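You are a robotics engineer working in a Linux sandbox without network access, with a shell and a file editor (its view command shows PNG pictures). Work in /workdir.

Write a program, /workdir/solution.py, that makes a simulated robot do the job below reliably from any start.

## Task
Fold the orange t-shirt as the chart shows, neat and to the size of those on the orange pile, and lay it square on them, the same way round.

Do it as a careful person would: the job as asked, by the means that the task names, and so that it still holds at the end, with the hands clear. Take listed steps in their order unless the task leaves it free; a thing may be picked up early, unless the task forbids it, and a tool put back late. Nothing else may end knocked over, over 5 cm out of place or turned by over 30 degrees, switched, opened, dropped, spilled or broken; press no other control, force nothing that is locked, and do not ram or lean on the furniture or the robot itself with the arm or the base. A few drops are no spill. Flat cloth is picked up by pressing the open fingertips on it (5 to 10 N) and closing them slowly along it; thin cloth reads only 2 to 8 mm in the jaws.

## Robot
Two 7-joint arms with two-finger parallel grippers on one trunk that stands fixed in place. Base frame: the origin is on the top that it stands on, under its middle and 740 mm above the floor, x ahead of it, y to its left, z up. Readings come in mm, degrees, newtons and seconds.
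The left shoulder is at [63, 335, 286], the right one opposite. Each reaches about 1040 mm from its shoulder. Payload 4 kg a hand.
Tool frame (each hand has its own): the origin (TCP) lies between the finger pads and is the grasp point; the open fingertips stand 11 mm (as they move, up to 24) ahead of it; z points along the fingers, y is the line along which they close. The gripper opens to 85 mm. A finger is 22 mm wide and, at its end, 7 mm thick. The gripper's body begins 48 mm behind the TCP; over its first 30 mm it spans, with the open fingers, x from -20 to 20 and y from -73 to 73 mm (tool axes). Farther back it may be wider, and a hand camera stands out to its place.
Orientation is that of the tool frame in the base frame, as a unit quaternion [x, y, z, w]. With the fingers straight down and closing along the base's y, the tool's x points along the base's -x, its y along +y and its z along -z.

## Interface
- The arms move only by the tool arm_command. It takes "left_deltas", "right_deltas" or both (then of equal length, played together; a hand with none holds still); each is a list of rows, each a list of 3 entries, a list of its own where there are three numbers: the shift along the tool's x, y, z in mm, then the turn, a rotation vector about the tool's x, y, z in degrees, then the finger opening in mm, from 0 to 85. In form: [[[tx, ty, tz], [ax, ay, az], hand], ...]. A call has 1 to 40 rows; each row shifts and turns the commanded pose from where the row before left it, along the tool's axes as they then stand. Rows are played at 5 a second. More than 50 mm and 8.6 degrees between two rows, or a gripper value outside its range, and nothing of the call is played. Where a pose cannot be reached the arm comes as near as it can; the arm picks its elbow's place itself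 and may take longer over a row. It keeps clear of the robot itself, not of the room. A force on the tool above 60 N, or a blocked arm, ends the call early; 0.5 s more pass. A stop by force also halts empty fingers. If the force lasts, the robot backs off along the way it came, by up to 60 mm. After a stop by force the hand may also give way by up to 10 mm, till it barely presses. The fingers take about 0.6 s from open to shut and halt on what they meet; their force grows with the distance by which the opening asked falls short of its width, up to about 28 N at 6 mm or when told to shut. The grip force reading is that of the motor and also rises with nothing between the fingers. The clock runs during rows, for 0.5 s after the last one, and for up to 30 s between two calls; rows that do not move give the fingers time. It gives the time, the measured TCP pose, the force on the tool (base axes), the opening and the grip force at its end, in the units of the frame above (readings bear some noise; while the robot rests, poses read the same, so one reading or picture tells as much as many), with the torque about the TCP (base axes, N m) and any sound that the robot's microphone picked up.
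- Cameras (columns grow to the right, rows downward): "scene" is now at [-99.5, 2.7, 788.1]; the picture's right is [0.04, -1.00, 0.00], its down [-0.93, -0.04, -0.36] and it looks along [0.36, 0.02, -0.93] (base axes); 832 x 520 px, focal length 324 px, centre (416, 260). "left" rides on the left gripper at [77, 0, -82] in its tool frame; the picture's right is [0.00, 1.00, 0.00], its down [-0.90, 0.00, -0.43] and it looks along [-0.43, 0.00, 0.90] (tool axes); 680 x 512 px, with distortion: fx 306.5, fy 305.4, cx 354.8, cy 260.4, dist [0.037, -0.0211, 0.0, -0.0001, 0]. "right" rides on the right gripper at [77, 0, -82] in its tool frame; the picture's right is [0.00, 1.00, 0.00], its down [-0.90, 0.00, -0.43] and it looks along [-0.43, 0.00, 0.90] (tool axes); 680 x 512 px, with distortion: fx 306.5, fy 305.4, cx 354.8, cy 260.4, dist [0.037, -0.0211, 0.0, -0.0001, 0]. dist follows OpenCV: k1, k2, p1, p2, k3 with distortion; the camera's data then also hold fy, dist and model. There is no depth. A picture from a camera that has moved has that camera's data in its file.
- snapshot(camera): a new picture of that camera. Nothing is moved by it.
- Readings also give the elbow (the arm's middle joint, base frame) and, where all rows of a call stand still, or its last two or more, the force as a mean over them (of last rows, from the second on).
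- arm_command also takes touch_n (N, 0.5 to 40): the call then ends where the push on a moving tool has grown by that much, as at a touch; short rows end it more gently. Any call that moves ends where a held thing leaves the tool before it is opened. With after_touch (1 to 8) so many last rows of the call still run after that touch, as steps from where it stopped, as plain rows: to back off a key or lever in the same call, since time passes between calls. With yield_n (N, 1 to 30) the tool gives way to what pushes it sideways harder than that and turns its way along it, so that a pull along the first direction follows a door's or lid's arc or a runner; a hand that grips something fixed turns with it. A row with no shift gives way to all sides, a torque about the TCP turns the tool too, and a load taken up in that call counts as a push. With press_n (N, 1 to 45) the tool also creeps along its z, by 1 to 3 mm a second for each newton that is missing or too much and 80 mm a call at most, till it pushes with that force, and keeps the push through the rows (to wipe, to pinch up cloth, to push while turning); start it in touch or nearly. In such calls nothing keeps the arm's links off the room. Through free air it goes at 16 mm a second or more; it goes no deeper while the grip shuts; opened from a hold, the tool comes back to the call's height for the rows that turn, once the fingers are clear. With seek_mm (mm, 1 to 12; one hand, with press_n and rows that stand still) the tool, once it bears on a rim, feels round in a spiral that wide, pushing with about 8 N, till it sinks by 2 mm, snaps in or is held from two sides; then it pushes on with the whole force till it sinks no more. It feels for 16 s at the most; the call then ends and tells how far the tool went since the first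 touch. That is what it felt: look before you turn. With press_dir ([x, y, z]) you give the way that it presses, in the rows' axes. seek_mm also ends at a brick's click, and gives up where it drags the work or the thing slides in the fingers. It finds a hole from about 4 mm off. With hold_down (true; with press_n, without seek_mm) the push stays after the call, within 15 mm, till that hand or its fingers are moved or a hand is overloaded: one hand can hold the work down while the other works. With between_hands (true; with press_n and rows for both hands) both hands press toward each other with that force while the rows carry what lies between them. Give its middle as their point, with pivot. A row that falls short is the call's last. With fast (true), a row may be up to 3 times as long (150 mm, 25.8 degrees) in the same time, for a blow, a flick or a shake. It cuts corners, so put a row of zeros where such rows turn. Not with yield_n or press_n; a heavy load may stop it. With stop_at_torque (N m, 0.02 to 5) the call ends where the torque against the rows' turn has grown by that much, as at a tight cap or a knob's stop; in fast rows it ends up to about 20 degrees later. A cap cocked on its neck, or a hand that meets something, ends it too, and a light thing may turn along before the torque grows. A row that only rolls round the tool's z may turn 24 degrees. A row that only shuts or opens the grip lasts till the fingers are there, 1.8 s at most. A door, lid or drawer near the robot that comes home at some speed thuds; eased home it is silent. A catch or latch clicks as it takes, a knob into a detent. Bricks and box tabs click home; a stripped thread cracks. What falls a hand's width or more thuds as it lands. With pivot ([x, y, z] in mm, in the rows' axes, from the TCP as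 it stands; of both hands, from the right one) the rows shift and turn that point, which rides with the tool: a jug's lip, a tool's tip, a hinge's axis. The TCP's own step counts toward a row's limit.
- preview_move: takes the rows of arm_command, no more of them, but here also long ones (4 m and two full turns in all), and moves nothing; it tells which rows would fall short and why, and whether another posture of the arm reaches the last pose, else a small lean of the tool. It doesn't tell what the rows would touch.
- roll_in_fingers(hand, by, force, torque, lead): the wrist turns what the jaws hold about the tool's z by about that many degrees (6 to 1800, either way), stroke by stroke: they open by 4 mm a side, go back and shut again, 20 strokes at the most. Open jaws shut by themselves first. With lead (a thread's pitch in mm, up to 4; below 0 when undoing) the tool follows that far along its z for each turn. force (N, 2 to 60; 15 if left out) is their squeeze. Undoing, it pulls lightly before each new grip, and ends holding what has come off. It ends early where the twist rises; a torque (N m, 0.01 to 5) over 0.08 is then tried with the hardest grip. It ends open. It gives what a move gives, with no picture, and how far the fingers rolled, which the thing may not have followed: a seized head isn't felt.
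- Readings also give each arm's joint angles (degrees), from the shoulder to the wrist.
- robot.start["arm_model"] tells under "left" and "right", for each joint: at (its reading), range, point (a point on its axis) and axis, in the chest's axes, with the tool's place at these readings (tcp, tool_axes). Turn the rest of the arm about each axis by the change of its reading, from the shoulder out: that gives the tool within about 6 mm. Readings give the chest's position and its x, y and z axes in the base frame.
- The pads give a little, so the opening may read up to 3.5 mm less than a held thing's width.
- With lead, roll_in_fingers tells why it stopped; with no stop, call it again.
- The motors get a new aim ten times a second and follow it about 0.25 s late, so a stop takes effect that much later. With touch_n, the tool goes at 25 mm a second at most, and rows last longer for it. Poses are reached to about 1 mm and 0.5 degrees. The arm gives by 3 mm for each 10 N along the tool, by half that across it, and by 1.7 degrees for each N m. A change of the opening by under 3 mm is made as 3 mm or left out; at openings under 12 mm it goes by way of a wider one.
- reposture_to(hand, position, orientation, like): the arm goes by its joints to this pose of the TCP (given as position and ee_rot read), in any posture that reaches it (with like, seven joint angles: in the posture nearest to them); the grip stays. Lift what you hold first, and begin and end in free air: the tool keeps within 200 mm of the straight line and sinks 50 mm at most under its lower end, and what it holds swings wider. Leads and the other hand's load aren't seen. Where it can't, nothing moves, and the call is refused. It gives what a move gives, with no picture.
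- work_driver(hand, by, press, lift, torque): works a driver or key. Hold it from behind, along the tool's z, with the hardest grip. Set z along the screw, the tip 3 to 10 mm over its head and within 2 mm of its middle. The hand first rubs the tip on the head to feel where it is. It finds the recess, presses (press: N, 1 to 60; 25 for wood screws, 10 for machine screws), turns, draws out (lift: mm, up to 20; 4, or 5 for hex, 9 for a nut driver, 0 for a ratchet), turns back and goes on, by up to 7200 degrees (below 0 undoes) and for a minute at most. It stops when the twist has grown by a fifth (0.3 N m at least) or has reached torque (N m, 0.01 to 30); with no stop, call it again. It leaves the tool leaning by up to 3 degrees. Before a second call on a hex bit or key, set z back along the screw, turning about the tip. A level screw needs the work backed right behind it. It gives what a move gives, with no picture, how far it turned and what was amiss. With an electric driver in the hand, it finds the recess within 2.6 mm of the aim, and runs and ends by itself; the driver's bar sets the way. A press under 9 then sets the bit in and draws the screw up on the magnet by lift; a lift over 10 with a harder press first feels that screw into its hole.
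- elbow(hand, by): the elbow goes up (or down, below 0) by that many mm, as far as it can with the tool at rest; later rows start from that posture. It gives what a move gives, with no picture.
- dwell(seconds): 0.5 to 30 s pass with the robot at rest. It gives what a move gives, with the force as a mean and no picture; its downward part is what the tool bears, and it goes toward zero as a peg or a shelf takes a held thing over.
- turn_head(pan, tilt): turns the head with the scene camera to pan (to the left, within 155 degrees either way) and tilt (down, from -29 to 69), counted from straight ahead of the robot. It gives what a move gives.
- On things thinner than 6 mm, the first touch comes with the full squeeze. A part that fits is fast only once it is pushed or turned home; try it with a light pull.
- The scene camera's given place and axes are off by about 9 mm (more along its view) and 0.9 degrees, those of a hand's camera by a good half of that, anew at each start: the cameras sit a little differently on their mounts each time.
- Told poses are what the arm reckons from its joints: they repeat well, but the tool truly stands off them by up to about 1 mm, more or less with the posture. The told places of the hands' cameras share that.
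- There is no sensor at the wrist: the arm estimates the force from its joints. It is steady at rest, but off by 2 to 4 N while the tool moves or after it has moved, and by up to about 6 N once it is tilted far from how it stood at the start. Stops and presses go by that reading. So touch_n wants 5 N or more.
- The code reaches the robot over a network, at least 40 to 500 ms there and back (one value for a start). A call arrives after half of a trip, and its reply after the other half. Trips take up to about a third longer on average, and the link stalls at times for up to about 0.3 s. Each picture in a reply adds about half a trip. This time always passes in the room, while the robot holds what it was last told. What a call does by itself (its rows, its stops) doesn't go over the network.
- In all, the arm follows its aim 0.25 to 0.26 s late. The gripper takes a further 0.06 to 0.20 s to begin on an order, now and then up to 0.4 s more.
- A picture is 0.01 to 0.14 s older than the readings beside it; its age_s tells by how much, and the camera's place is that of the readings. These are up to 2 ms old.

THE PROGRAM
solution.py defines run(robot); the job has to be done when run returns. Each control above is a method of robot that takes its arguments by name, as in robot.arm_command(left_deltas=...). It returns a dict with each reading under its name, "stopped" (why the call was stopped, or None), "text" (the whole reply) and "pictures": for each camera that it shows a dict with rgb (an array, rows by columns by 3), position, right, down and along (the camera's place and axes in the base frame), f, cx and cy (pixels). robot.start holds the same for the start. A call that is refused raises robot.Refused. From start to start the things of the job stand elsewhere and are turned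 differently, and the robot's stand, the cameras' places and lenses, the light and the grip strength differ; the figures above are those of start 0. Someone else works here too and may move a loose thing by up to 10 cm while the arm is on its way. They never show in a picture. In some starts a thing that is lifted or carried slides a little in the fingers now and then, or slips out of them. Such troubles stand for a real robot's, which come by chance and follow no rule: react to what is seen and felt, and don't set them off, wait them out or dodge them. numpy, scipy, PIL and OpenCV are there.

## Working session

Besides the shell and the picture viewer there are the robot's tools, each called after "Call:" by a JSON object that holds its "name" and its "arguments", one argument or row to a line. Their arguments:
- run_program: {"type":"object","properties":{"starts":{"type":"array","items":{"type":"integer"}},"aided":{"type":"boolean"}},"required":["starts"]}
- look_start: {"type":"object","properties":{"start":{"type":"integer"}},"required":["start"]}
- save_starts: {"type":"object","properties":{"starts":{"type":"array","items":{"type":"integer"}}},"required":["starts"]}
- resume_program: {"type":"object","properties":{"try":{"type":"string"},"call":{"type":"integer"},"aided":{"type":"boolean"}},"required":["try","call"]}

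Start 0 reads:
time: 0.0
left_position: [542.8, -25.1, 284.0]
left_ee_rot: [0.0, 1.0, 0.0, 0.0]
left_ft_force: [0.0, 0.0, 0.0]
left_wrist_torque: [0.0, 0.0, 0.0]
left_gripper_width: 85.2
left_finger_force: 0.1
left_joint angles: [29.0, 44.0, -19.1, 47.2, 13.1, 90.3, 137.0]
left_elbow: [317.0, 194.1, 590.1]
right_position: [430.5, -617.5, 309.5]
right_ee_rot: [0.0, 1.0, -0.001, 0.001]
right_ft_force: [0.0, 0.0, 0.0]
right_wrist_torque: [0.0, 0.0, 0.0]
right_gripper_width: 85.2
right_finger_force: 0.0
right_joint angles: [-22.1, 22.8, 24.3, 78.8, -9.3, 80.3, -133.7]
right_elbow: [211.0, -397.9, 672.9]
chest position: [0.1, -0.2, 285.7]
chest axes: [[1.0, 0.0, 0.0], [0.0, 1.0, 0.0], [0.0, 0.0, 1.0]]
head pan, tilt: [2.6, 68.8]
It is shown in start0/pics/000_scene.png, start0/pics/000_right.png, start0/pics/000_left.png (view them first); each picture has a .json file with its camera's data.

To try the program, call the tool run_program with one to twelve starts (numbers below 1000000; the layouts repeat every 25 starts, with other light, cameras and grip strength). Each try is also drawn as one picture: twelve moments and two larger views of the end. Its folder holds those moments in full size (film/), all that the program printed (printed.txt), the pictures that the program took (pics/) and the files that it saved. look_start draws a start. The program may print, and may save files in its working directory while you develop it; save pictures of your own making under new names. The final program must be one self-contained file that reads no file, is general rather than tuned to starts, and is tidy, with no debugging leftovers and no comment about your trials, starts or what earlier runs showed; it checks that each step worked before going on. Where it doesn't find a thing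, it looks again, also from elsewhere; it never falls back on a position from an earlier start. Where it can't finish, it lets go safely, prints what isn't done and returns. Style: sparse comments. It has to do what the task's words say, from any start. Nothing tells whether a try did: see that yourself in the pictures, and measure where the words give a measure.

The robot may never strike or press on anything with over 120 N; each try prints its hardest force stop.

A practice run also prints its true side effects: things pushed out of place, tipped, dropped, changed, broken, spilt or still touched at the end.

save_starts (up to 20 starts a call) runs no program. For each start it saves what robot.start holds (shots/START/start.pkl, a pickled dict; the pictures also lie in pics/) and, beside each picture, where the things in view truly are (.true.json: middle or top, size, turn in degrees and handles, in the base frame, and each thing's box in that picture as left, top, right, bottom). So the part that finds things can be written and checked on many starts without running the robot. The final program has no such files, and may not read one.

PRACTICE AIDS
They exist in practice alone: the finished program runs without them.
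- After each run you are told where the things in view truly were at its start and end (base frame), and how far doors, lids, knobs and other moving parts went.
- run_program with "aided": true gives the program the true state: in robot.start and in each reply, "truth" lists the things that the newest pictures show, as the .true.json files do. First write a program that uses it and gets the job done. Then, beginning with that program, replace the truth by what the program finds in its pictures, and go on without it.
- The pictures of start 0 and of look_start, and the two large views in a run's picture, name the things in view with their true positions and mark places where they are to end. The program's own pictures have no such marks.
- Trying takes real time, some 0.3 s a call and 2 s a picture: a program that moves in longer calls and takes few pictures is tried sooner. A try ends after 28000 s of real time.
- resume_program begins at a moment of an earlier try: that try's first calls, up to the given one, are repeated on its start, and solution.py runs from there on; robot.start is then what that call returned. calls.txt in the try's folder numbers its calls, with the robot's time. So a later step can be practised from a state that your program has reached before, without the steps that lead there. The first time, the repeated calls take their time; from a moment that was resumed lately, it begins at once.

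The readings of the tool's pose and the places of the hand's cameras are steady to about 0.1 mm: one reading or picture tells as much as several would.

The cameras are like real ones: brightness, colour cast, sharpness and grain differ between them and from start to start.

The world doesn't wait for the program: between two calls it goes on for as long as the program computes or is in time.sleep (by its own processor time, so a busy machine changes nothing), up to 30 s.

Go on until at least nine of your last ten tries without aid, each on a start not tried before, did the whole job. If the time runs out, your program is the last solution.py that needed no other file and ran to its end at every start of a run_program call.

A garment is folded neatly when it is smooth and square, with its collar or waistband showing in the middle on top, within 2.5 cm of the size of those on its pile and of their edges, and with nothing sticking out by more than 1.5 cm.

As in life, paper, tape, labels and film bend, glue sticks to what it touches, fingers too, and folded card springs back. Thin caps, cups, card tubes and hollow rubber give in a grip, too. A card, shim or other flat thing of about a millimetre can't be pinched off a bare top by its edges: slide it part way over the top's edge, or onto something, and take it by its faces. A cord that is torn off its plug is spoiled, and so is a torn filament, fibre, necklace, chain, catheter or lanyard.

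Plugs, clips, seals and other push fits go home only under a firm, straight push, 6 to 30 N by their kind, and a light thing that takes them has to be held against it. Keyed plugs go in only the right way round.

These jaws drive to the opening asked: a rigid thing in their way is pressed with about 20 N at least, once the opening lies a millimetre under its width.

```bash
cd /workdir; ls -laR . | head -50; cat start0/pics/*.json; nproc; python3 -c "import cv2, scipy, numpy; print(cv2.__version__, scipy.__version__, numpy.__version__)"
```

```text
.:
total 16
drwxr-xr-x  4 agent agent 4096 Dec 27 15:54 .
drwxr-xr-x 22 root  root  4096 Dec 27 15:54 ..
drwxr-xr-x  2 agent agent 4096 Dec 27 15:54 pics
drwxr-xr-x  3 agent agent 4096 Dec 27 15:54 start0

./pics:
total 8
drwxr-xr-x 2 agent agent 4096 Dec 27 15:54 .
drwxr-xr-x 4 agent agent 4096 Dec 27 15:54 ..

./start0:
total 12
drwxr-xr-x 3 agent agent 4096 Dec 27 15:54 .
drwxr-xr-x 4 agent agent 4096 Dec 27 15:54 ..
drwxr-xr-x 2 agent agent 4096 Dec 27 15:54 pics

./start0/pics:
total 1236
drwxr-xr-x 2 agent agent   4096 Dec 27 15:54 .
drwxr-xr-x 3 agent agent   4096 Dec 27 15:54 ..
-rw-r--r-- 1 agent agent    264 Jan  1  1970 000_left.json
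-rw-r--r-- 1 agent agent 386481 Jan  1  1970 000_left.png
-rw-r--r-- 1 agent agent    263 Jan  1  1970 000_right.json
-rw-r--r-- 1 agent agent 310169 Jan  1  1970 000_right.png
-rw-r--r-- 1 agent agent    190 Jan  1  1970 000_scene.json
-rw-r--r-- 1 agent agent 541481 Jan  1  1970 000_scene.png
{"position": [465.8, -26.4, 365.5], "right": [0.0, 1.0, 0.0011], "down": [0.9021, -0.0005, 0.4314], "along": [0.4314, 0.0009, -0.9021], "f": 306.5, "cx": 354.8, "cy": 260.4, "fy": 305.4, "dist": [0.037, -0.0211, 0.0, -0.0001, 0], "model": "radial", "age_s": 0.031}{"position": [354.0, -617.2, 390.9], "right": [-0.0003, 1.0, 0.0007], "down": [0.902, 0.0, 0.4316], "along": [0.4316, 0.0007, -0.902], "f": 306.5, "cx": 354.8, "cy": 260.4, "fy": 305.4, "dist": [0.037, -0.0211, 0.0, -0.0001, 0], "model": "radial", "age_s": 0.042}{"position": [-99.5, 2.7, 788.1], "right": [0.0445, -0.999, 0.0], "down": [-0.9311, -0.0415, -0.3624], "along": [0.362, 0.0161, -0.932], "f": 324.4, "cx": 416.0, "cy": 260.0, "age_s": 0.031}2
4.12.0 1.16.1 2.3.5
```

View /workdir/start0/pics/000_scene.png

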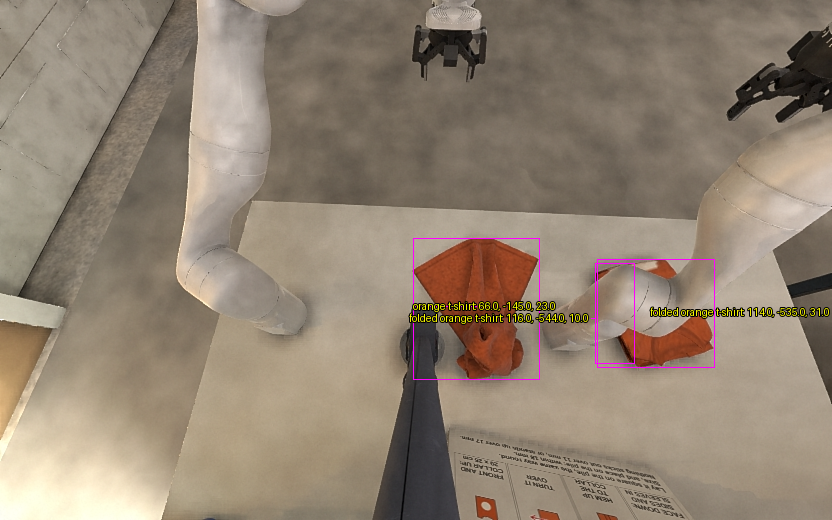

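View /workdir/start0/pics/000_right.png

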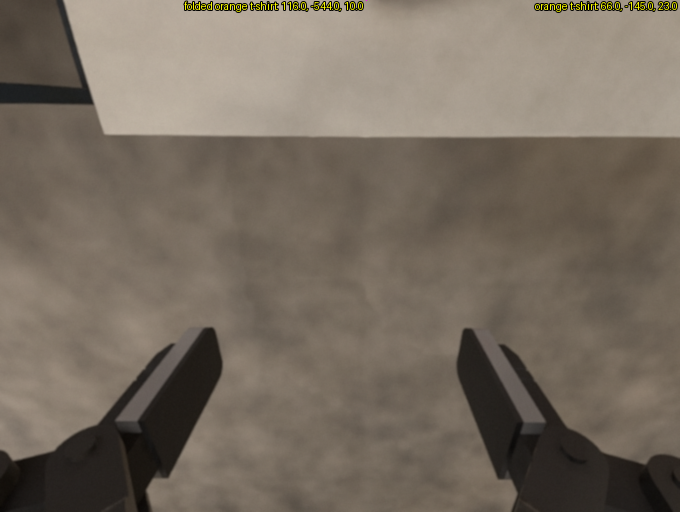

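View /workdir/start0/pics/000_left.png

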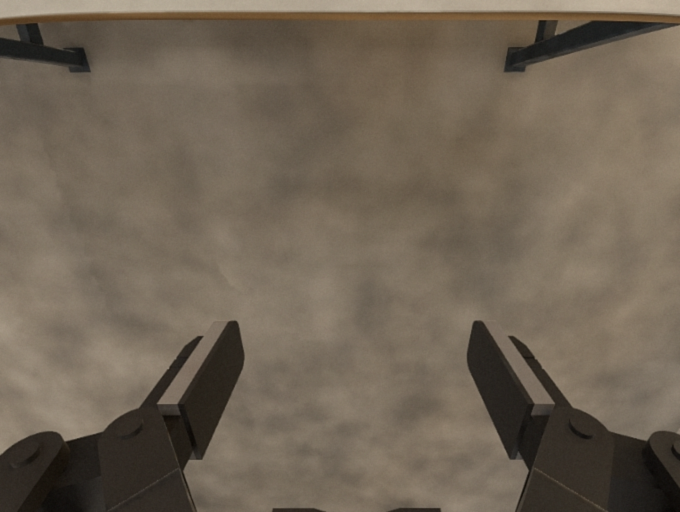

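Call:
{"name": "save_starts", "arguments": {
  "starts": [0,1,2,3,4,5,6,7,8,9,10,11,12,13,14,15,16,17,18,19]
}}

```text
shots/0: start.pkl, pics/000_scene.true.json, pics/000_right.true.json, pics/000_left.true.json
shots/1: start.pkl, pics/000_scene.true.json, pics/000_right.true.json, pics/000_left.true.json
shots/2: start.pkl, pics/000_scene.true.json, pics/000_right.true.json, pics/000_left.true.json
shots/3: start.pkl, pics/000_scene.true.json, pics/000_right.true.json, pics/000_left.true.json
shots/4: start.pkl, pics/000_scene.true.json, pics/000_right.true.json, pics/000_left.true.json
shots/5: start.pkl, pics/000_scene.true.json, pics/000_right.true.json, pics/000_left.true.json
shots/6: start.pkl, pics/000_scene.true.json, pics/000_right.true.json, pics/000_left.true.json
shots/7: start.pkl, pics/000_scene.true.json, pics/000_right.true.json, pics/000_left.true.json
shots/8: start.pkl, pics/000_scene.true.json, pics/000_right.true.json, pics/000_left.true.json
shots/9: start.pkl, pics/000_scene.true.json, pics/000_right.true.json, pics/000_left.true.json
shots/10: start.pkl, pics/000_scene.true.json, pics/000_right.true.json, pics/000_left.true.json
shots/11: start.pkl, pics/000_scene.true.json, pics/000_right.true.json, pics/000_left.true.json
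shots/12: start.pkl, pics/000_scene.true.json, pics/000_right.true.json, pics/000_left.true.json
shots/13: start.pkl, pics/000_scene.true.json, pics/000_right.true.json, pics/000_left.true.json
shots/14: start.pkl, pics/000_scene.true.json, pics/000_right.true.json, pics/000_left.true.json
shots/15: start.pkl, pics/000_scene.true.json, pics/000_right.true.json, pics/000_left.true.json
shots/16: start.pkl, pics/000_scene.true.json, pics/000_right.true.json, pics/000_left.true.json
shots/17: start.pkl, pics/000_scene.true.json, pics/000_right.true.json, pics/000_left.true.json
shots/18: start.pkl, pics/000_scene.true.json, pics/000_right.true.json, pics/000_left.true.json
shots/19: start.pkl, pics/000_scene.true.json, pics/000_right.true.json, pics/000_left.true.json
```

Call:
{"name": "look_start", "arguments": {
  "start": 1
}}

```text
time: 0.0
left_position: [372.2, -53.6, 338.6]
left_ee_rot: [0.0, 1.0, 0.0, -0.001]
left_ft_force: [0.0, 0.0, 0.0]
left_wrist_torque: [0.0, 0.0, 0.0]
left_gripper_width: 85.1
left_finger_force: 0.0
left_joint angles: [51.9, 25.4, 2.2, 67.8, -1.0, 86.8, 130.0]
left_elbow: [176.1, 191.0, 665.9]
right_position: [398.0, -484.6, 322.5]
right_ee_rot: [0.001, 1.0, 0.0, 0.001]
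right_ft_force: [0.0, 0.0, 0.0]
right_wrist_torque: [0.0, 0.0, 0.0]
right_gripper_width: 85.1
right_finger_force: 0.0
right_joint angles: [13.4, 10.3, 46.2, 95.1, -7.6, 77.8, -146.1]
right_elbow: [138.9, -318.9, 699.1]
chest position: [-0.1, 0.1, 286.0]
chest axes: [[1.0, -0.0002, 0.0], [0.0002, 1.0, 0.0], [0.0, 0.0, 1.0]]
head pan, tilt: [-28.3, 68.8]
pictures: runs/002_start1/pics/000_scene.png, runs/002_start1/pics/000_right.png, runs/002_start1/pics/000_left.png
```

```bash
cd /workdir; cat shots/0/pics/000_scene.true.json; echo; cat shots/1/pics/000_scene.true.json; python3 -c "
import pickle
s=pickle.load(open('shots/0/start.pkl','rb'))
for k,v in s.items():
    if k=='pictures':
        for c,p in v.items(): print(c,{a:(b if a!='rgb' else b.shape) for a,b in p.items()})
    else: print(k,':',v)
"
python3 -c "
import cv2,numpy as np
for g in range(0,20,6):
    ims=[cv2.imread(f'shots/{i}/pics/000_scene.png') if i<20 else np.zeros((520,832,3),np.uint8) for i in range(g,g+6)]
    cv2.imwrite(f'pics/m{g}.png',np.vstack([np.hstack(ims[i:i+2]) for i in (0,2,4)]))
"
```

```text
{"time_s": 0.0, "things": [{"name": "orange t-shirt", "centre": [66.0, -145.0, 23.0], "corners": [[191.0, 34.0, 2.0], [-62.0, -109.0, 28.0], [-5.0, -231.0, 12.0], [290.0, -176.0, 3.0]], "top_z": 104.0, "own_corners": [[191.0, 34.0, 2.0], [239.0, -290.0, 2.0], [-18.0, -210.0, 1.0], [-43.0, -130.0, 1.0]], "lies_open": 0.38, "neck": [12.0, -184.0, 34.0], "box": [413, 238, 539, 379]}, {"name": "folded orange t-shirt", "centre": [114.0, -535.0, 31.0], "size": [215.0, 244.0, 21.0], "yaw": 108.0, "tilt": 0, "foot_top_z": [21.0, 41.0], "box": [597, 259, 714, 367]}, {"name": "folded orange t-shirt", "centre": [116.0, -544.0, 10.0], "size": [215.0, 244.0, 21.0], "yaw": 105.0, "tilt": 0, "foot_top_z": [-2.0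, 22.0], "box": [595, 263, 634, 363]}]}
{"time_s": 0.0, "things": [{"name": "orange t-shirt", "centre": [284.0, -190.0, 23.0], "corners": [[253.0, 26.0, 2.0], [166.0, -252.0, 28.0], [290.0, -302.0, 12.0], [468.0, -60.0, 3.0]], "top_z": 104.0, "own_corners": [[253.0, 26.0, 2.0], [509.0, -178.0, 2.0], [267.0, -296.0, 1.0], [194.0, -254.0, 1.0]], "lies_open": 0.38, "neck": [271.0, -256.0, 34.0], "box": [299, 137, 448, 259]}, {"name": "folded orange t-shirt", "centre": [573.0, -408.0, 31.0], "size": [215.0, 244.0, 21.0], "yaw": 156.0, "tilt": 0, "foot_top_z": [21.0, 41.0], "box": [371, 45, 465, 111]}, {"name": "folded orange t-shirt", "centre": [579.0, -411.0, 10.0], "size": [215.0, 244.0, 21.0], "yaw": 153.0, "tilt": 0, "foot_top_z": [-2.0, 22.0], "box": [369, 69, 458, 115]}, {"name": "folding chart", "centre": [47.0, -558.0, 133.0], "size": [420.0, 193.0, 265.0], "yaw": 138.0, "tilt": 0, "foot_top_z": [0.0, 265.0], "box": [530, 62, 691, 320]}]}stopped : None
text : time: 0.0
left_position: [542.8, -25.1, 284.0]
left_ee_rot: [0.0, 1.0, 0.0, 0.0]
left_ft_force: [0.0, 0.0, 0.0]
left_wrist_torque: [0.0, 0.0, 0.0]
left_gripper_width: 85.2
left_finger_force: 0.1
left_joint angles: [29.0, 44.0, -19.1, 47.2, 13.1, 90.3, 137.0]
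left_elbow: [317.0, 194.1, 590.1]
right_position: [430.5, -617.5, 309.5]
right_ee_rot: [0.0, 1.0, -0.001, 0.001]
right_ft_force: [0.0, 0.0, 0.0]
right_wrist_torque: [0.0, 0.0, 0.0]
right_gripper_width: 85.2
right_finger_force: 0.0
right_joint angles: [-22.1, 22.8, 24.3, 78.8, -9.3, 80.3, -133.7]
right_elbow: [211.0, -397.9, 672.9]
chest position: [0.1, -0.2, 285.7]
chest axes: [[1.0, 0.0, 0.0], [0.0, 1.0, 0.0], [0.0, 0.0, 1.0]]
head pan, tilt: [2.6, 68.8]
time : 0.0
left_position : [542.8, -25.1, 284.0]
left_ee_rot : [0.0, 1.0, 0.0, 0.0]
left_ft_force : [0.0, 0.0, 0.0]
left_wrist_torque : [0.0, 0.0, 0.0]
left_gripper_width : 85.2
left_finger_force : 0.1
left_joint angles : [29.0, 44.0, -19.1, 47.2, 13.1, 90.3, 137.0]
left_elbow : [317.0, 194.1, 590.1]
right_position : [430.5, -617.5, 309.5]
right_ee_rot : [0.0, 1.0, -0.001, 0.001]
right_ft_force : [0.0, 0.0, 0.0]
right_wrist_torque : [0.0, 0.0, 0.0]
right_gripper_width : 85.2
right_finger_force : 0.0
right_joint angles : [-22.1, 22.8, 24.3, 78.8, -9.3, 80.3, -133.7]
right_elbow : [211.0, -397.9, 672.9]
chest position : [0.1, -0.2, 285.7]
chest axes : [[1.0, 0.0, 0.0], [0.0, 1.0, 0.0], [0.0, 0.0, 1.0]]
head pan, tilt : [2.6, 68.8]
scene {'position': array([-99.5,   2.7, 788.1]), 'right': array([ 0.0445, -0.999 ,  0.    ]), 'down': array([-0.9311, -0.0415, -0.3624]), 'along': array([ 0.362 ,  0.0161, -0.932 ]), 'f': 324.4, 'cx': 416.0, 'cy': 260.0, 'age_s': 0.031, 'rgb': (520, 832, 3)}
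right {'position': array([ 354. , -617.2,  390.9]), 'right': array([-3.e-04,  1.e+00,  7.e-04]), 'down': array([0.902 , 0.    , 0.4316]), 'along': array([ 4.316e-01,  7.000e-04, -9.020e-01]), 'f': 306.5, 'cx': 354.8, 'cy': 260.4, 'fy': 305.4, 'dist': array([ 0.037 , -0.0211,  0.    , -0.0001,  0.    ]), 'model': 'radial', 'age_s': 0.042, 'rgb': (512, 680, 3)}
left {'position': array([465.8, -26.4, 365.5]), 'right': array([0.    , 1.    , 0.0011]), 'down': array([ 9.021e-01, -5.000e-04,  4.314e-01]), 'along': array([ 4.314e-01,  9.000e-04, -9.021e-01]), 'f': 306.5, 'cx': 354.8, 'cy': 260.4, 'fy': 305.4, 'dist': array([ 0.037 , -0.0211,  0.    , -0.0001,  0.    ]), 'model': 'radial', 'age_s': 0.031, 'rgb': (512, 680, 3)}
arm_model : {'left': {'at': [29.03, 43.98, -19.12, 47.23, 13.14, 90.34, 137.04], 'range': [[-175.0, 175.0], [-126.0, 126.0], [-175.0, 175.0], [2.0, 145.0], [-175.0, 175.0], [-117.0, 117.0], [-175.0, 175.0]], 'point': [[60.0, 330.0, -128.3], [62.6, 334.7, 0.0], [193.4, 269.4, 151.4], [317.0, 194.0, 304.3], [465.3, 47.4, 307.1], [542.7, -24.9, 307.9], [542.7, -25.1, 140.4]], 'axis': [[0.0, 0.0, -1.0], [0.4852, 0.8744, 0.0], [0.6072, -0.3369, 0.7196], [0.6645, 0.7118, -0.2275], [0.732, -0.6812, 0.0069], [0.6813, 0.732, -0.0001], [0.0006, -0.0007, -1.0]], 'slides': [False, False, False, False, False, False, False], 'tcp': [542.8, -25.2, -1.6], 'tool_axes': [[-1.0, -0.0004, -0.0006], [-0.0004, 1.0, -0.0007], [0.0006, -0.0007, -1.0]]}, 'right': {'at': [-22.09, 22.84, 24.33, 78.75, -9.34, 80.3, -133.69], 'range': [[-175.0, 175.0], [-126.0, 126.0], [-175.0, 175.0], [2.0, 145.0], [-175.0, 175.0], [-117.0, 117.0], [-175.0, 175.0]], 'point': [[60.0, -330.0, -128.3], [58.0, -335.0, 0.0], [131.3, -371.6, 193.9], [211.4, -397.8, 386.8], [357.8, -541.9, 350.9], [430.1, -617.2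, 333.2], [430.4, -617.3, 165.7]], 'axis': [[0.0, 0.0, 1.0], [0.376, 0.9266, 0.0], [-0.3597, 0.146, -0.9216], [0.6944, 0.7016, -0.1599], [-0.6814, 0.7126, 0.1672], [0.7228, 0.6911, 0.0001], [-0.001, 0.0009, 1.0]], 'slides': [False, False, False, False, False, False, False], 'tcp': [430.6, -617.4, 23.7], 'tool_axes': [[-1.0, -0.0004, -0.001], [-0.0004, 1.0, -0.0009], [0.001, -0.0009, -1.0]]}}
```

View /workdir/pics/m0.png

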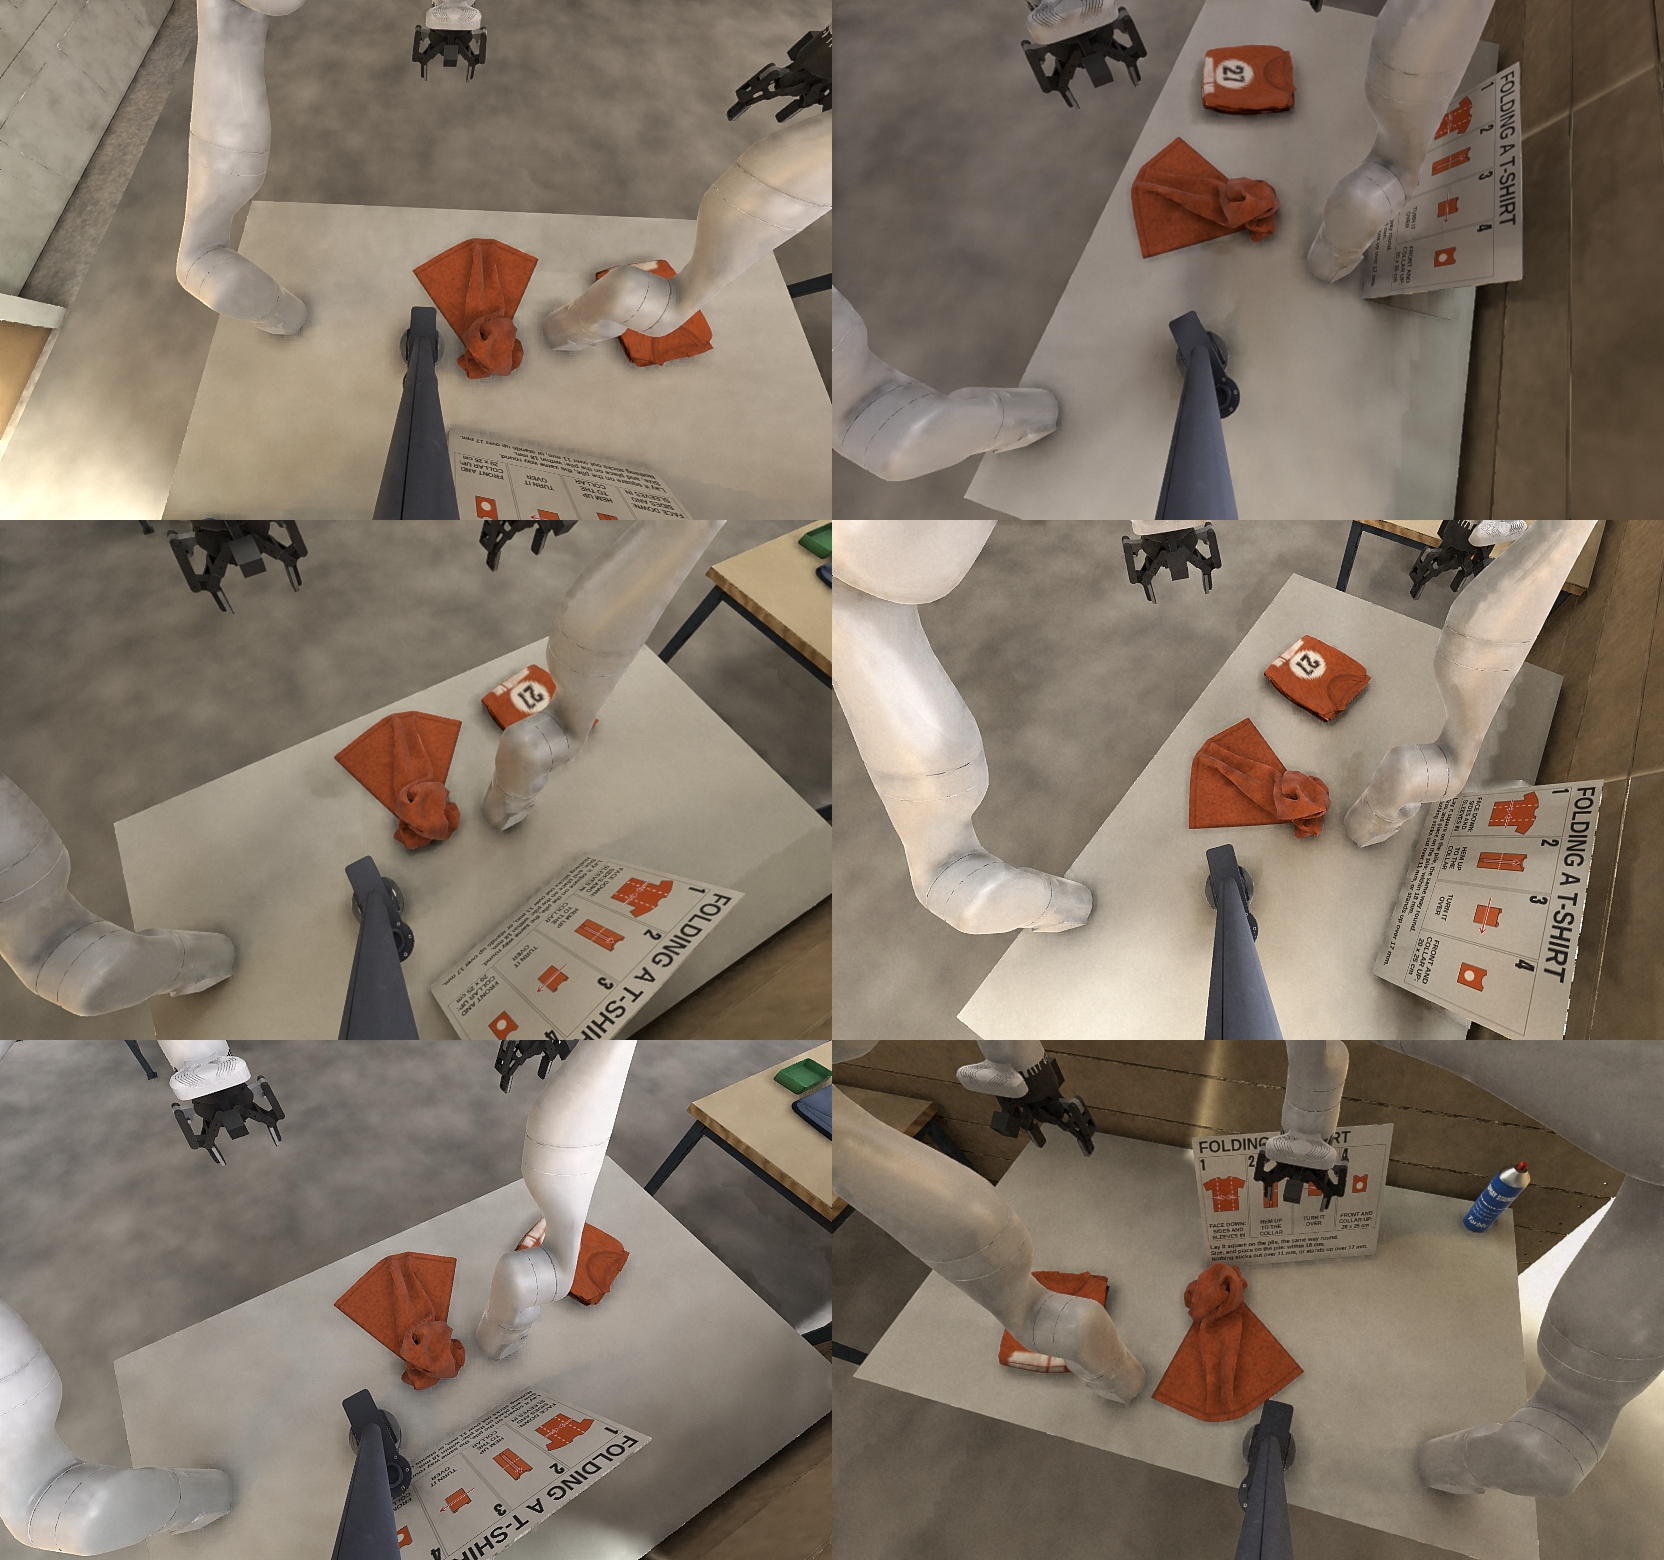

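View /workdir/pics/m6.png

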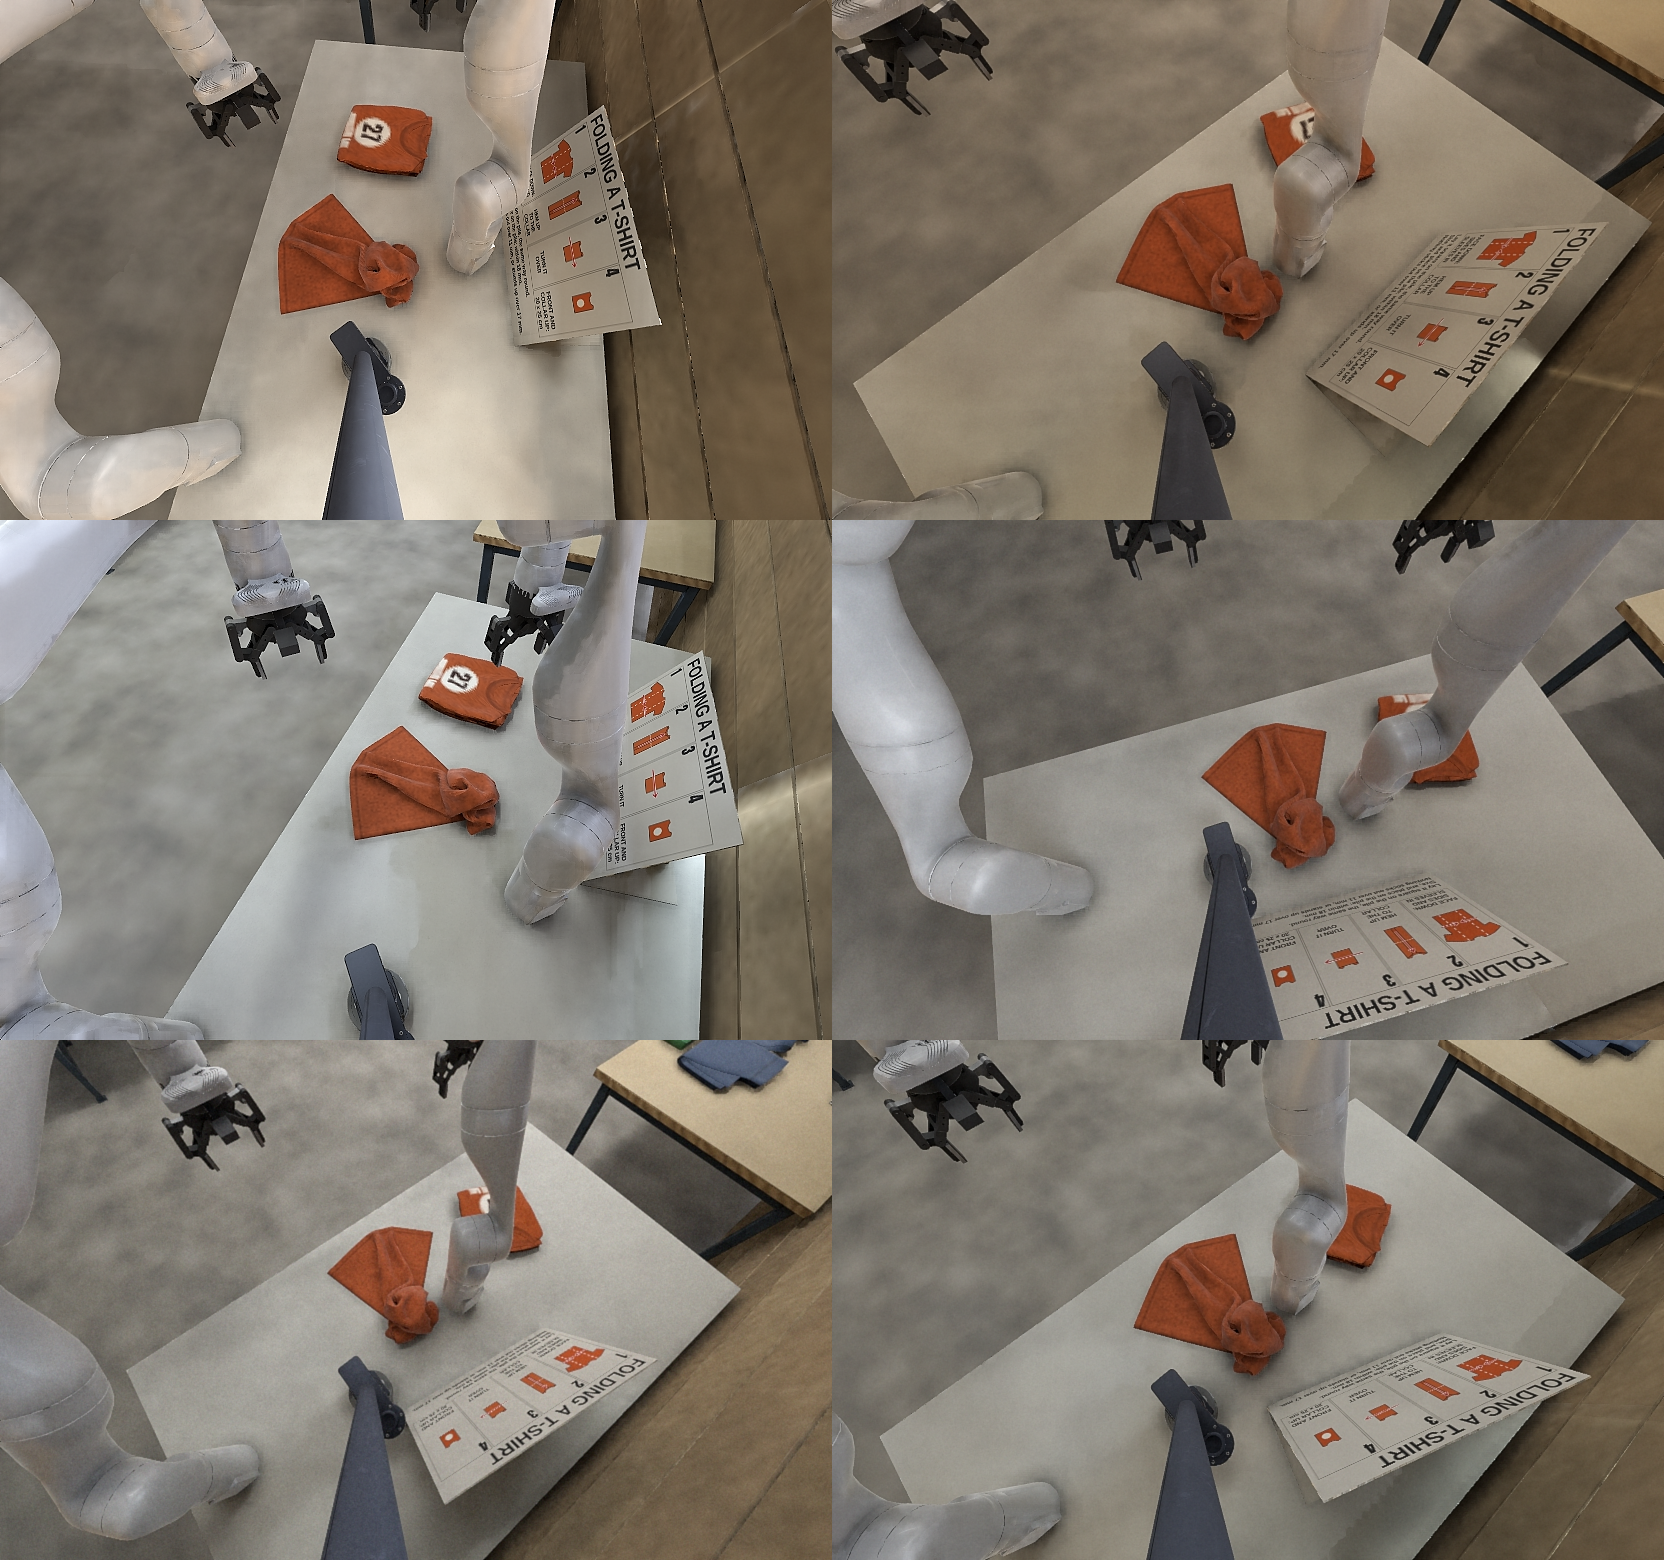

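View /workdir/pics/m12.png

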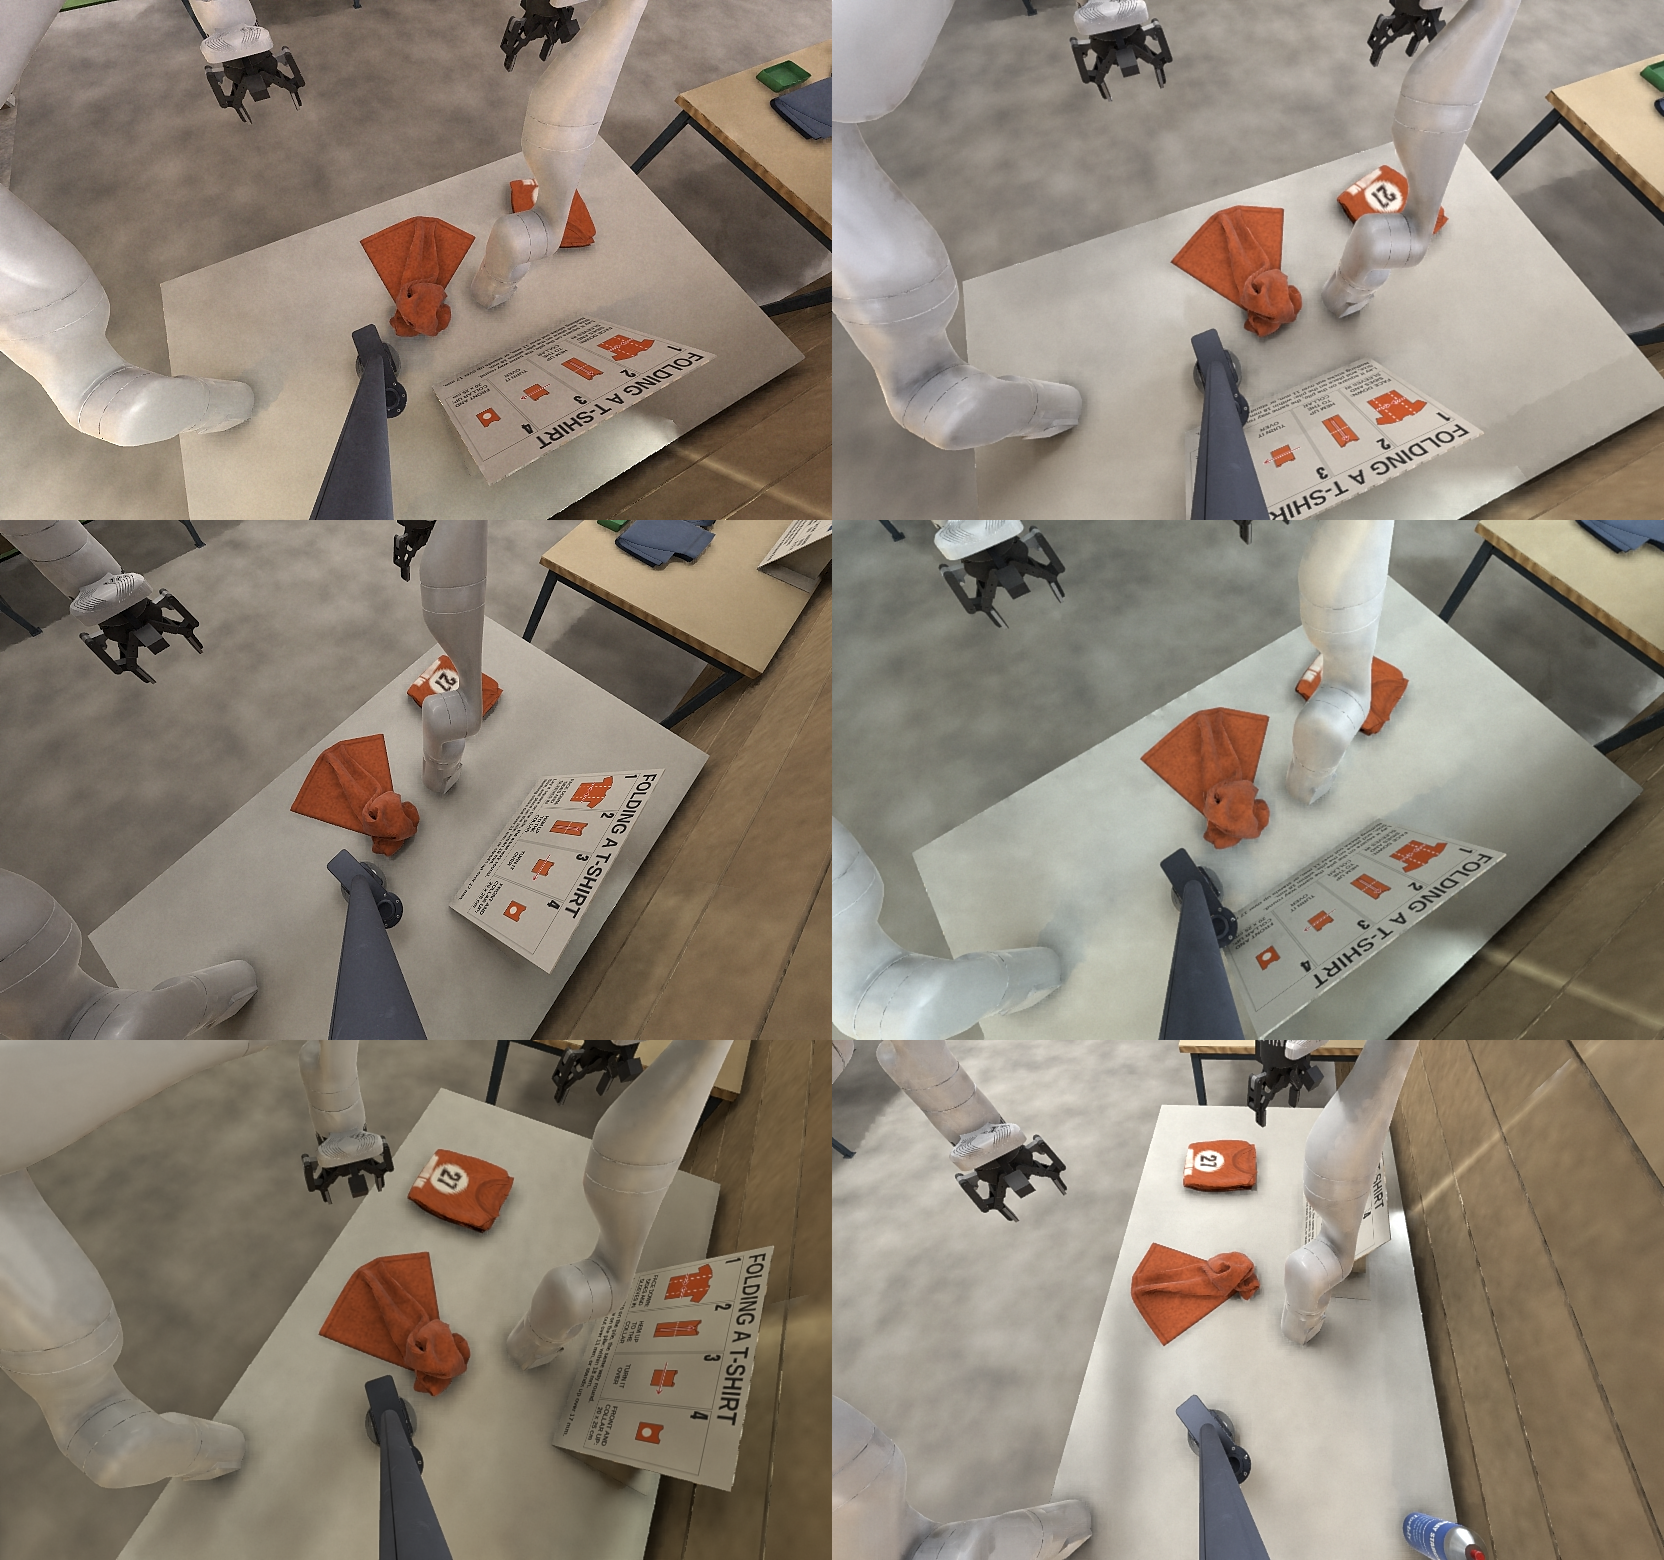

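Call:
{"name": "save_starts", "arguments": {
  "starts": [20,21,22,23,24,25,26,27,28,29,30,31,50,51,55,75]
}}

```text
shots/20: start.pkl, pics/000_scene.true.json, pics/000_right.true.json, pics/000_left.true.json
shots/21: start.pkl, pics/000_scene.true.json, pics/000_right.true.json, pics/000_left.true.json
shots/22: start.pkl, pics/000_scene.true.json, pics/000_right.true.json, pics/000_left.true.json
shots/23: start.pkl, pics/000_scene.true.json, pics/000_right.true.json, pics/000_left.true.json
shots/24: start.pkl, pics/000_scene.true.json, pics/000_right.true.json, pics/000_left.true.json
shots/25: start.pkl, pics/000_scene.true.json, pics/000_right.true.json, pics/000_left.true.json
shots/26: start.pkl, pics/000_scene.true.json, pics/000_right.true.json, pics/000_left.true.json
shots/27: start.pkl, pics/000_scene.true.json, pics/000_right.true.json, pics/000_left.true.json
shots/28: start.pkl, pics/000_scene.true.json, pics/000_right.true.json, pics/000_left.true.json
shots/29: start.pkl, pics/000_scene.true.json, pics/000_right.true.json, pics/000_left.true.json
shots/30: start.pkl, pics/000_scene.true.json, pics/000_right.true.json, pics/000_left.true.json
shots/31: start.pkl, pics/000_scene.true.json, pics/000_right.true.json, pics/000_left.true.json
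shots/50: start.pkl, pics/000_scene.true.json, pics/000_right.true.json, pics/000_left.true.json
shots/51: start.pkl, pics/000_scene.true.json, pics/000_right.true.json, pics/000_left.true.json
shots/55: start.pkl, pics/000_scene.true.json, pics/000_right.true.json, pics/000_left.true.json
shots/75: start.pkl, pics/000_scene.true.json, pics/000_right.true.json, pics/000_left.true.json
```

```bash
cd /workdir; python3 -c "
import cv2,numpy as np,json,pickle
im=cv2.imread('shots/3/pics/000_scene.png')
src=np.float32([[770,260],[730,515],[541,451],[598,262]])
M=cv2.getPerspectiveTransform(src,np.float32([[20,20],[1060,20],[1060,760],[20,760]]))
cv2.imwrite('pics/chart.png',cv2.warpPerspective(im,M,(1100,800),flags=cv2.INTER_CUBIC))
for i in list(range(32))+[50,51,55,75]:
    t=json.load(open(f'shots/{i}/pics/000_scene.true.json'))['things']
    s=pickle.load(open(f'shots/{i}/start.pkl','rb'))
    o=f'{i} '
    for x in t:
        if x['name']=='orange t-shirt':
            c=np.array(x['own_corners'])
            o+=f\"S{x['centre'][:2]} hem {c[0][:2]} {c[1][:2]} w={np.linalg.norm(c[0]-c[1]):.0f} op={x['lies_open']} \"
        elif x['name'].startswith('folded') and x['centre'][2]>20: o+=f\"P{x['centre']} {x['size']} {x['yaw']} \"
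        elif x['name'].startswith('folded'): pass
        else: o+=f\"{x['name'][:8]}{x['centre'][:2]} {x.get('yaw')} \"
    print(o.replace('.0','').replace('. ',' '))
ims=[cv2.imread(f'shots/{i}/pics/000_scene.png') for i in (18,19,20,21,22,23,24,25)]
cv2.imwrite('pics/m18.png',cv2.resize(np.vstack([np.hstack(ims[i:i+2]) for i in (0,2,4,6)]),None,fx=.75,fy=.75,interpolation=cv2.INTER_AREA))
"
```

```text
0 S[66, -145] hem [191  34.] [ 239 -290.] w=328 op=0.38 P[114, -535, 31] [215, 244, 21] 108 
1 S[284, -190] hem [253  26.] [ 509 -178.] w=327 op=0.38 P[573, -408, 31] [215, 244, 21] 156 folding [47, -558] 138 
2 S[177, -177] hem [353 -46.] [ 296 -369.] w=328 op=0.37 P[225, -543, 31] [215, 244, 21] 103 
3 S[182, -159] hem [156  58.] [ 407 -152.] w=327 op=0.38 P[473, -360, 31] [215, 244, 21] 125 
4 S[153, -183] hem [317 -39.] [ 286 -365.] w=327 op=0.38 P[148, -612, 31] [215, 244, 21] 115 
5 S[245, 168] hem [174 -39.] [ 39 260.] w=328 op=0.38 folding [532, 75] -70 P[152, 526, 31] [215, 244, 21] -77 
6 S[180, -122] hem [208  95.] [ 401 -171.] w=329 op=0.38 P[439, -375, 31] [215, 244, 21] 134 
7 S[116, -187] hem [260 -23.] [ 272 -350.] w=327 op=0.38 P[210, -549, 31] [215, 244, 21] 69 
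8 S[333, -274] hem [307 -57.] [ 559 -266.] w=327 op=0.38 P[589, -475, 31] [215, 244, 21] 134 folding [161, -632] 144 
9 S[82, -166] hem [221   3.] [ 243 -324.] w=328 op=0.38 P[149, -533, 31] [215, 244, 21] 78 
10 S[155, -205] hem [340 -89.] [ 257 -406.] w=328 op=0.38 P[165, -574, 31] [215, 244, 21] 67 
11 S[96, -185] hem [229 -12.] [ 262 -339.] w=329 op=0.38 P[119, -541, 31] [215, 244, 21] 118 
12 S[133, -163] hem [332 -71.] [ 209 -375.] w=328 op=0.37 P[187, -602, 31] [215, 244, 21] 74 
13 S[163, -154] hem [293  21.] [ 332 -305.] w=328 op=0.38 P[215, -557, 31] [215, 244, 21] 109 
14 S[120, -146] hem [277   6.] [ 263 -321.] w=327 op=0.38 P[198, -560, 31] [215, 244, 21] 97 
15 S[148, -167] hem [335 -54.] [ 247 -370.] w=328 op=0.38 P[187, -582, 31] [215, 244, 21] 113 
16 S[154, -105] hem [233  99.] [ 356 -205.] w=328 op=0.38 P[498, -345, 31] [215, 244, 21] 137 
17 S[309, -244] hem [245 -35.] [ 530 -197.] w=328 op=0.38 folding [197, -613] 133 P[623, -531, 31] [215, 244, 21] 141 
18 S[121, -178] hem [313 -73.] [ 211 -385.] w=328 op=0.37 P[223, -596, 31] [215, 244, 21] 70 
19 S[70, -161] hem [234 -16.] [ 203 -343.] w=328 op=0.38 P[149, -562, 31] [215, 244, 21] 81 
20 S[61, -161] hem [209   0.] [ 213 -328.] w=328 op=0.38 P[124, -547, 31] [215, 244, 21] 94 
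21 S[181, -169] hem [345 -24.] [ 314 -351.] w=328 op=0.38 P[241, -556, 31] [215, 244, 21] 100 
22 S[172, -201] hem [354 -80.] [ 280 -399.] w=327 op=0.37 P[212, -612, 31] [215, 244, 21] 108 
23 S[146, -101] hem [204 109.] [ 357 -181.] w=328 op=0.38 P[484, -312, 31] [215, 244, 21] 141 
24 S[305, -287] hem [338 -71.] [ 524 -341.] w=328 op=0.37 folding [175, -644] 129 P[661, -464, 31] [215, 244, 21] 121 
25 S[66, -145] hem [191  34.] [ 239 -290.] w=328 op=0.38 P[114, -535, 31] [215, 244, 21] 108 
26 S[284, -190] hem [253  26.] [ 509 -178.] w=327 op=0.38 P[573, -408, 31] [215, 244, 21] 156 
27 S[177, -177] hem [353 -46.] [ 296 -369.] w=328 op=0.37 P[225, -543, 31] [215, 244, 21] 103 
28 S[182, -159] hem [156  58.] [ 407 -152.] w=327 op=0.38 P[473, -360, 31] [215, 244, 21] 125 
29 S[153, -183] hem [317 -39.] [ 286 -365.] w=327 op=0.38 P[148, -612, 31] [215, 244, 21] 115 
30 S[245, 168] hem [174 -39.] [ 39 260.] w=328 op=0.38 folding [532, 75] -70 P[152, 526, 31] [215, 244, 21] -77 
31 S[180, -122] hem [208  95.] [ 401 -171.] w=329 op=0.38 P[439, -375, 31] [215, 244, 21] 134 
50 S[66, -145] hem [191  34.] [ 239 -290.] w=328 op=0.38 P[114, -535, 31] [215, 244, 21] 108 
51 S[284, -190] hem [253  26.] [ 509 -178.] w=327 op=0.38 P[573, -408, 31] [215, 244, 21] 156 
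55 S[245, 168] hem [174 -39.] [ 39 260.] w=328 op=0.38 folding [532, 75] -70 P[152, 526, 31] [215, 244, 21] -77 
75 S[66, -145] hem [191  34.] [ 239 -290.] w=328 op=0.38 P[114, -535, 31] [215, 244, 21] 108 
```

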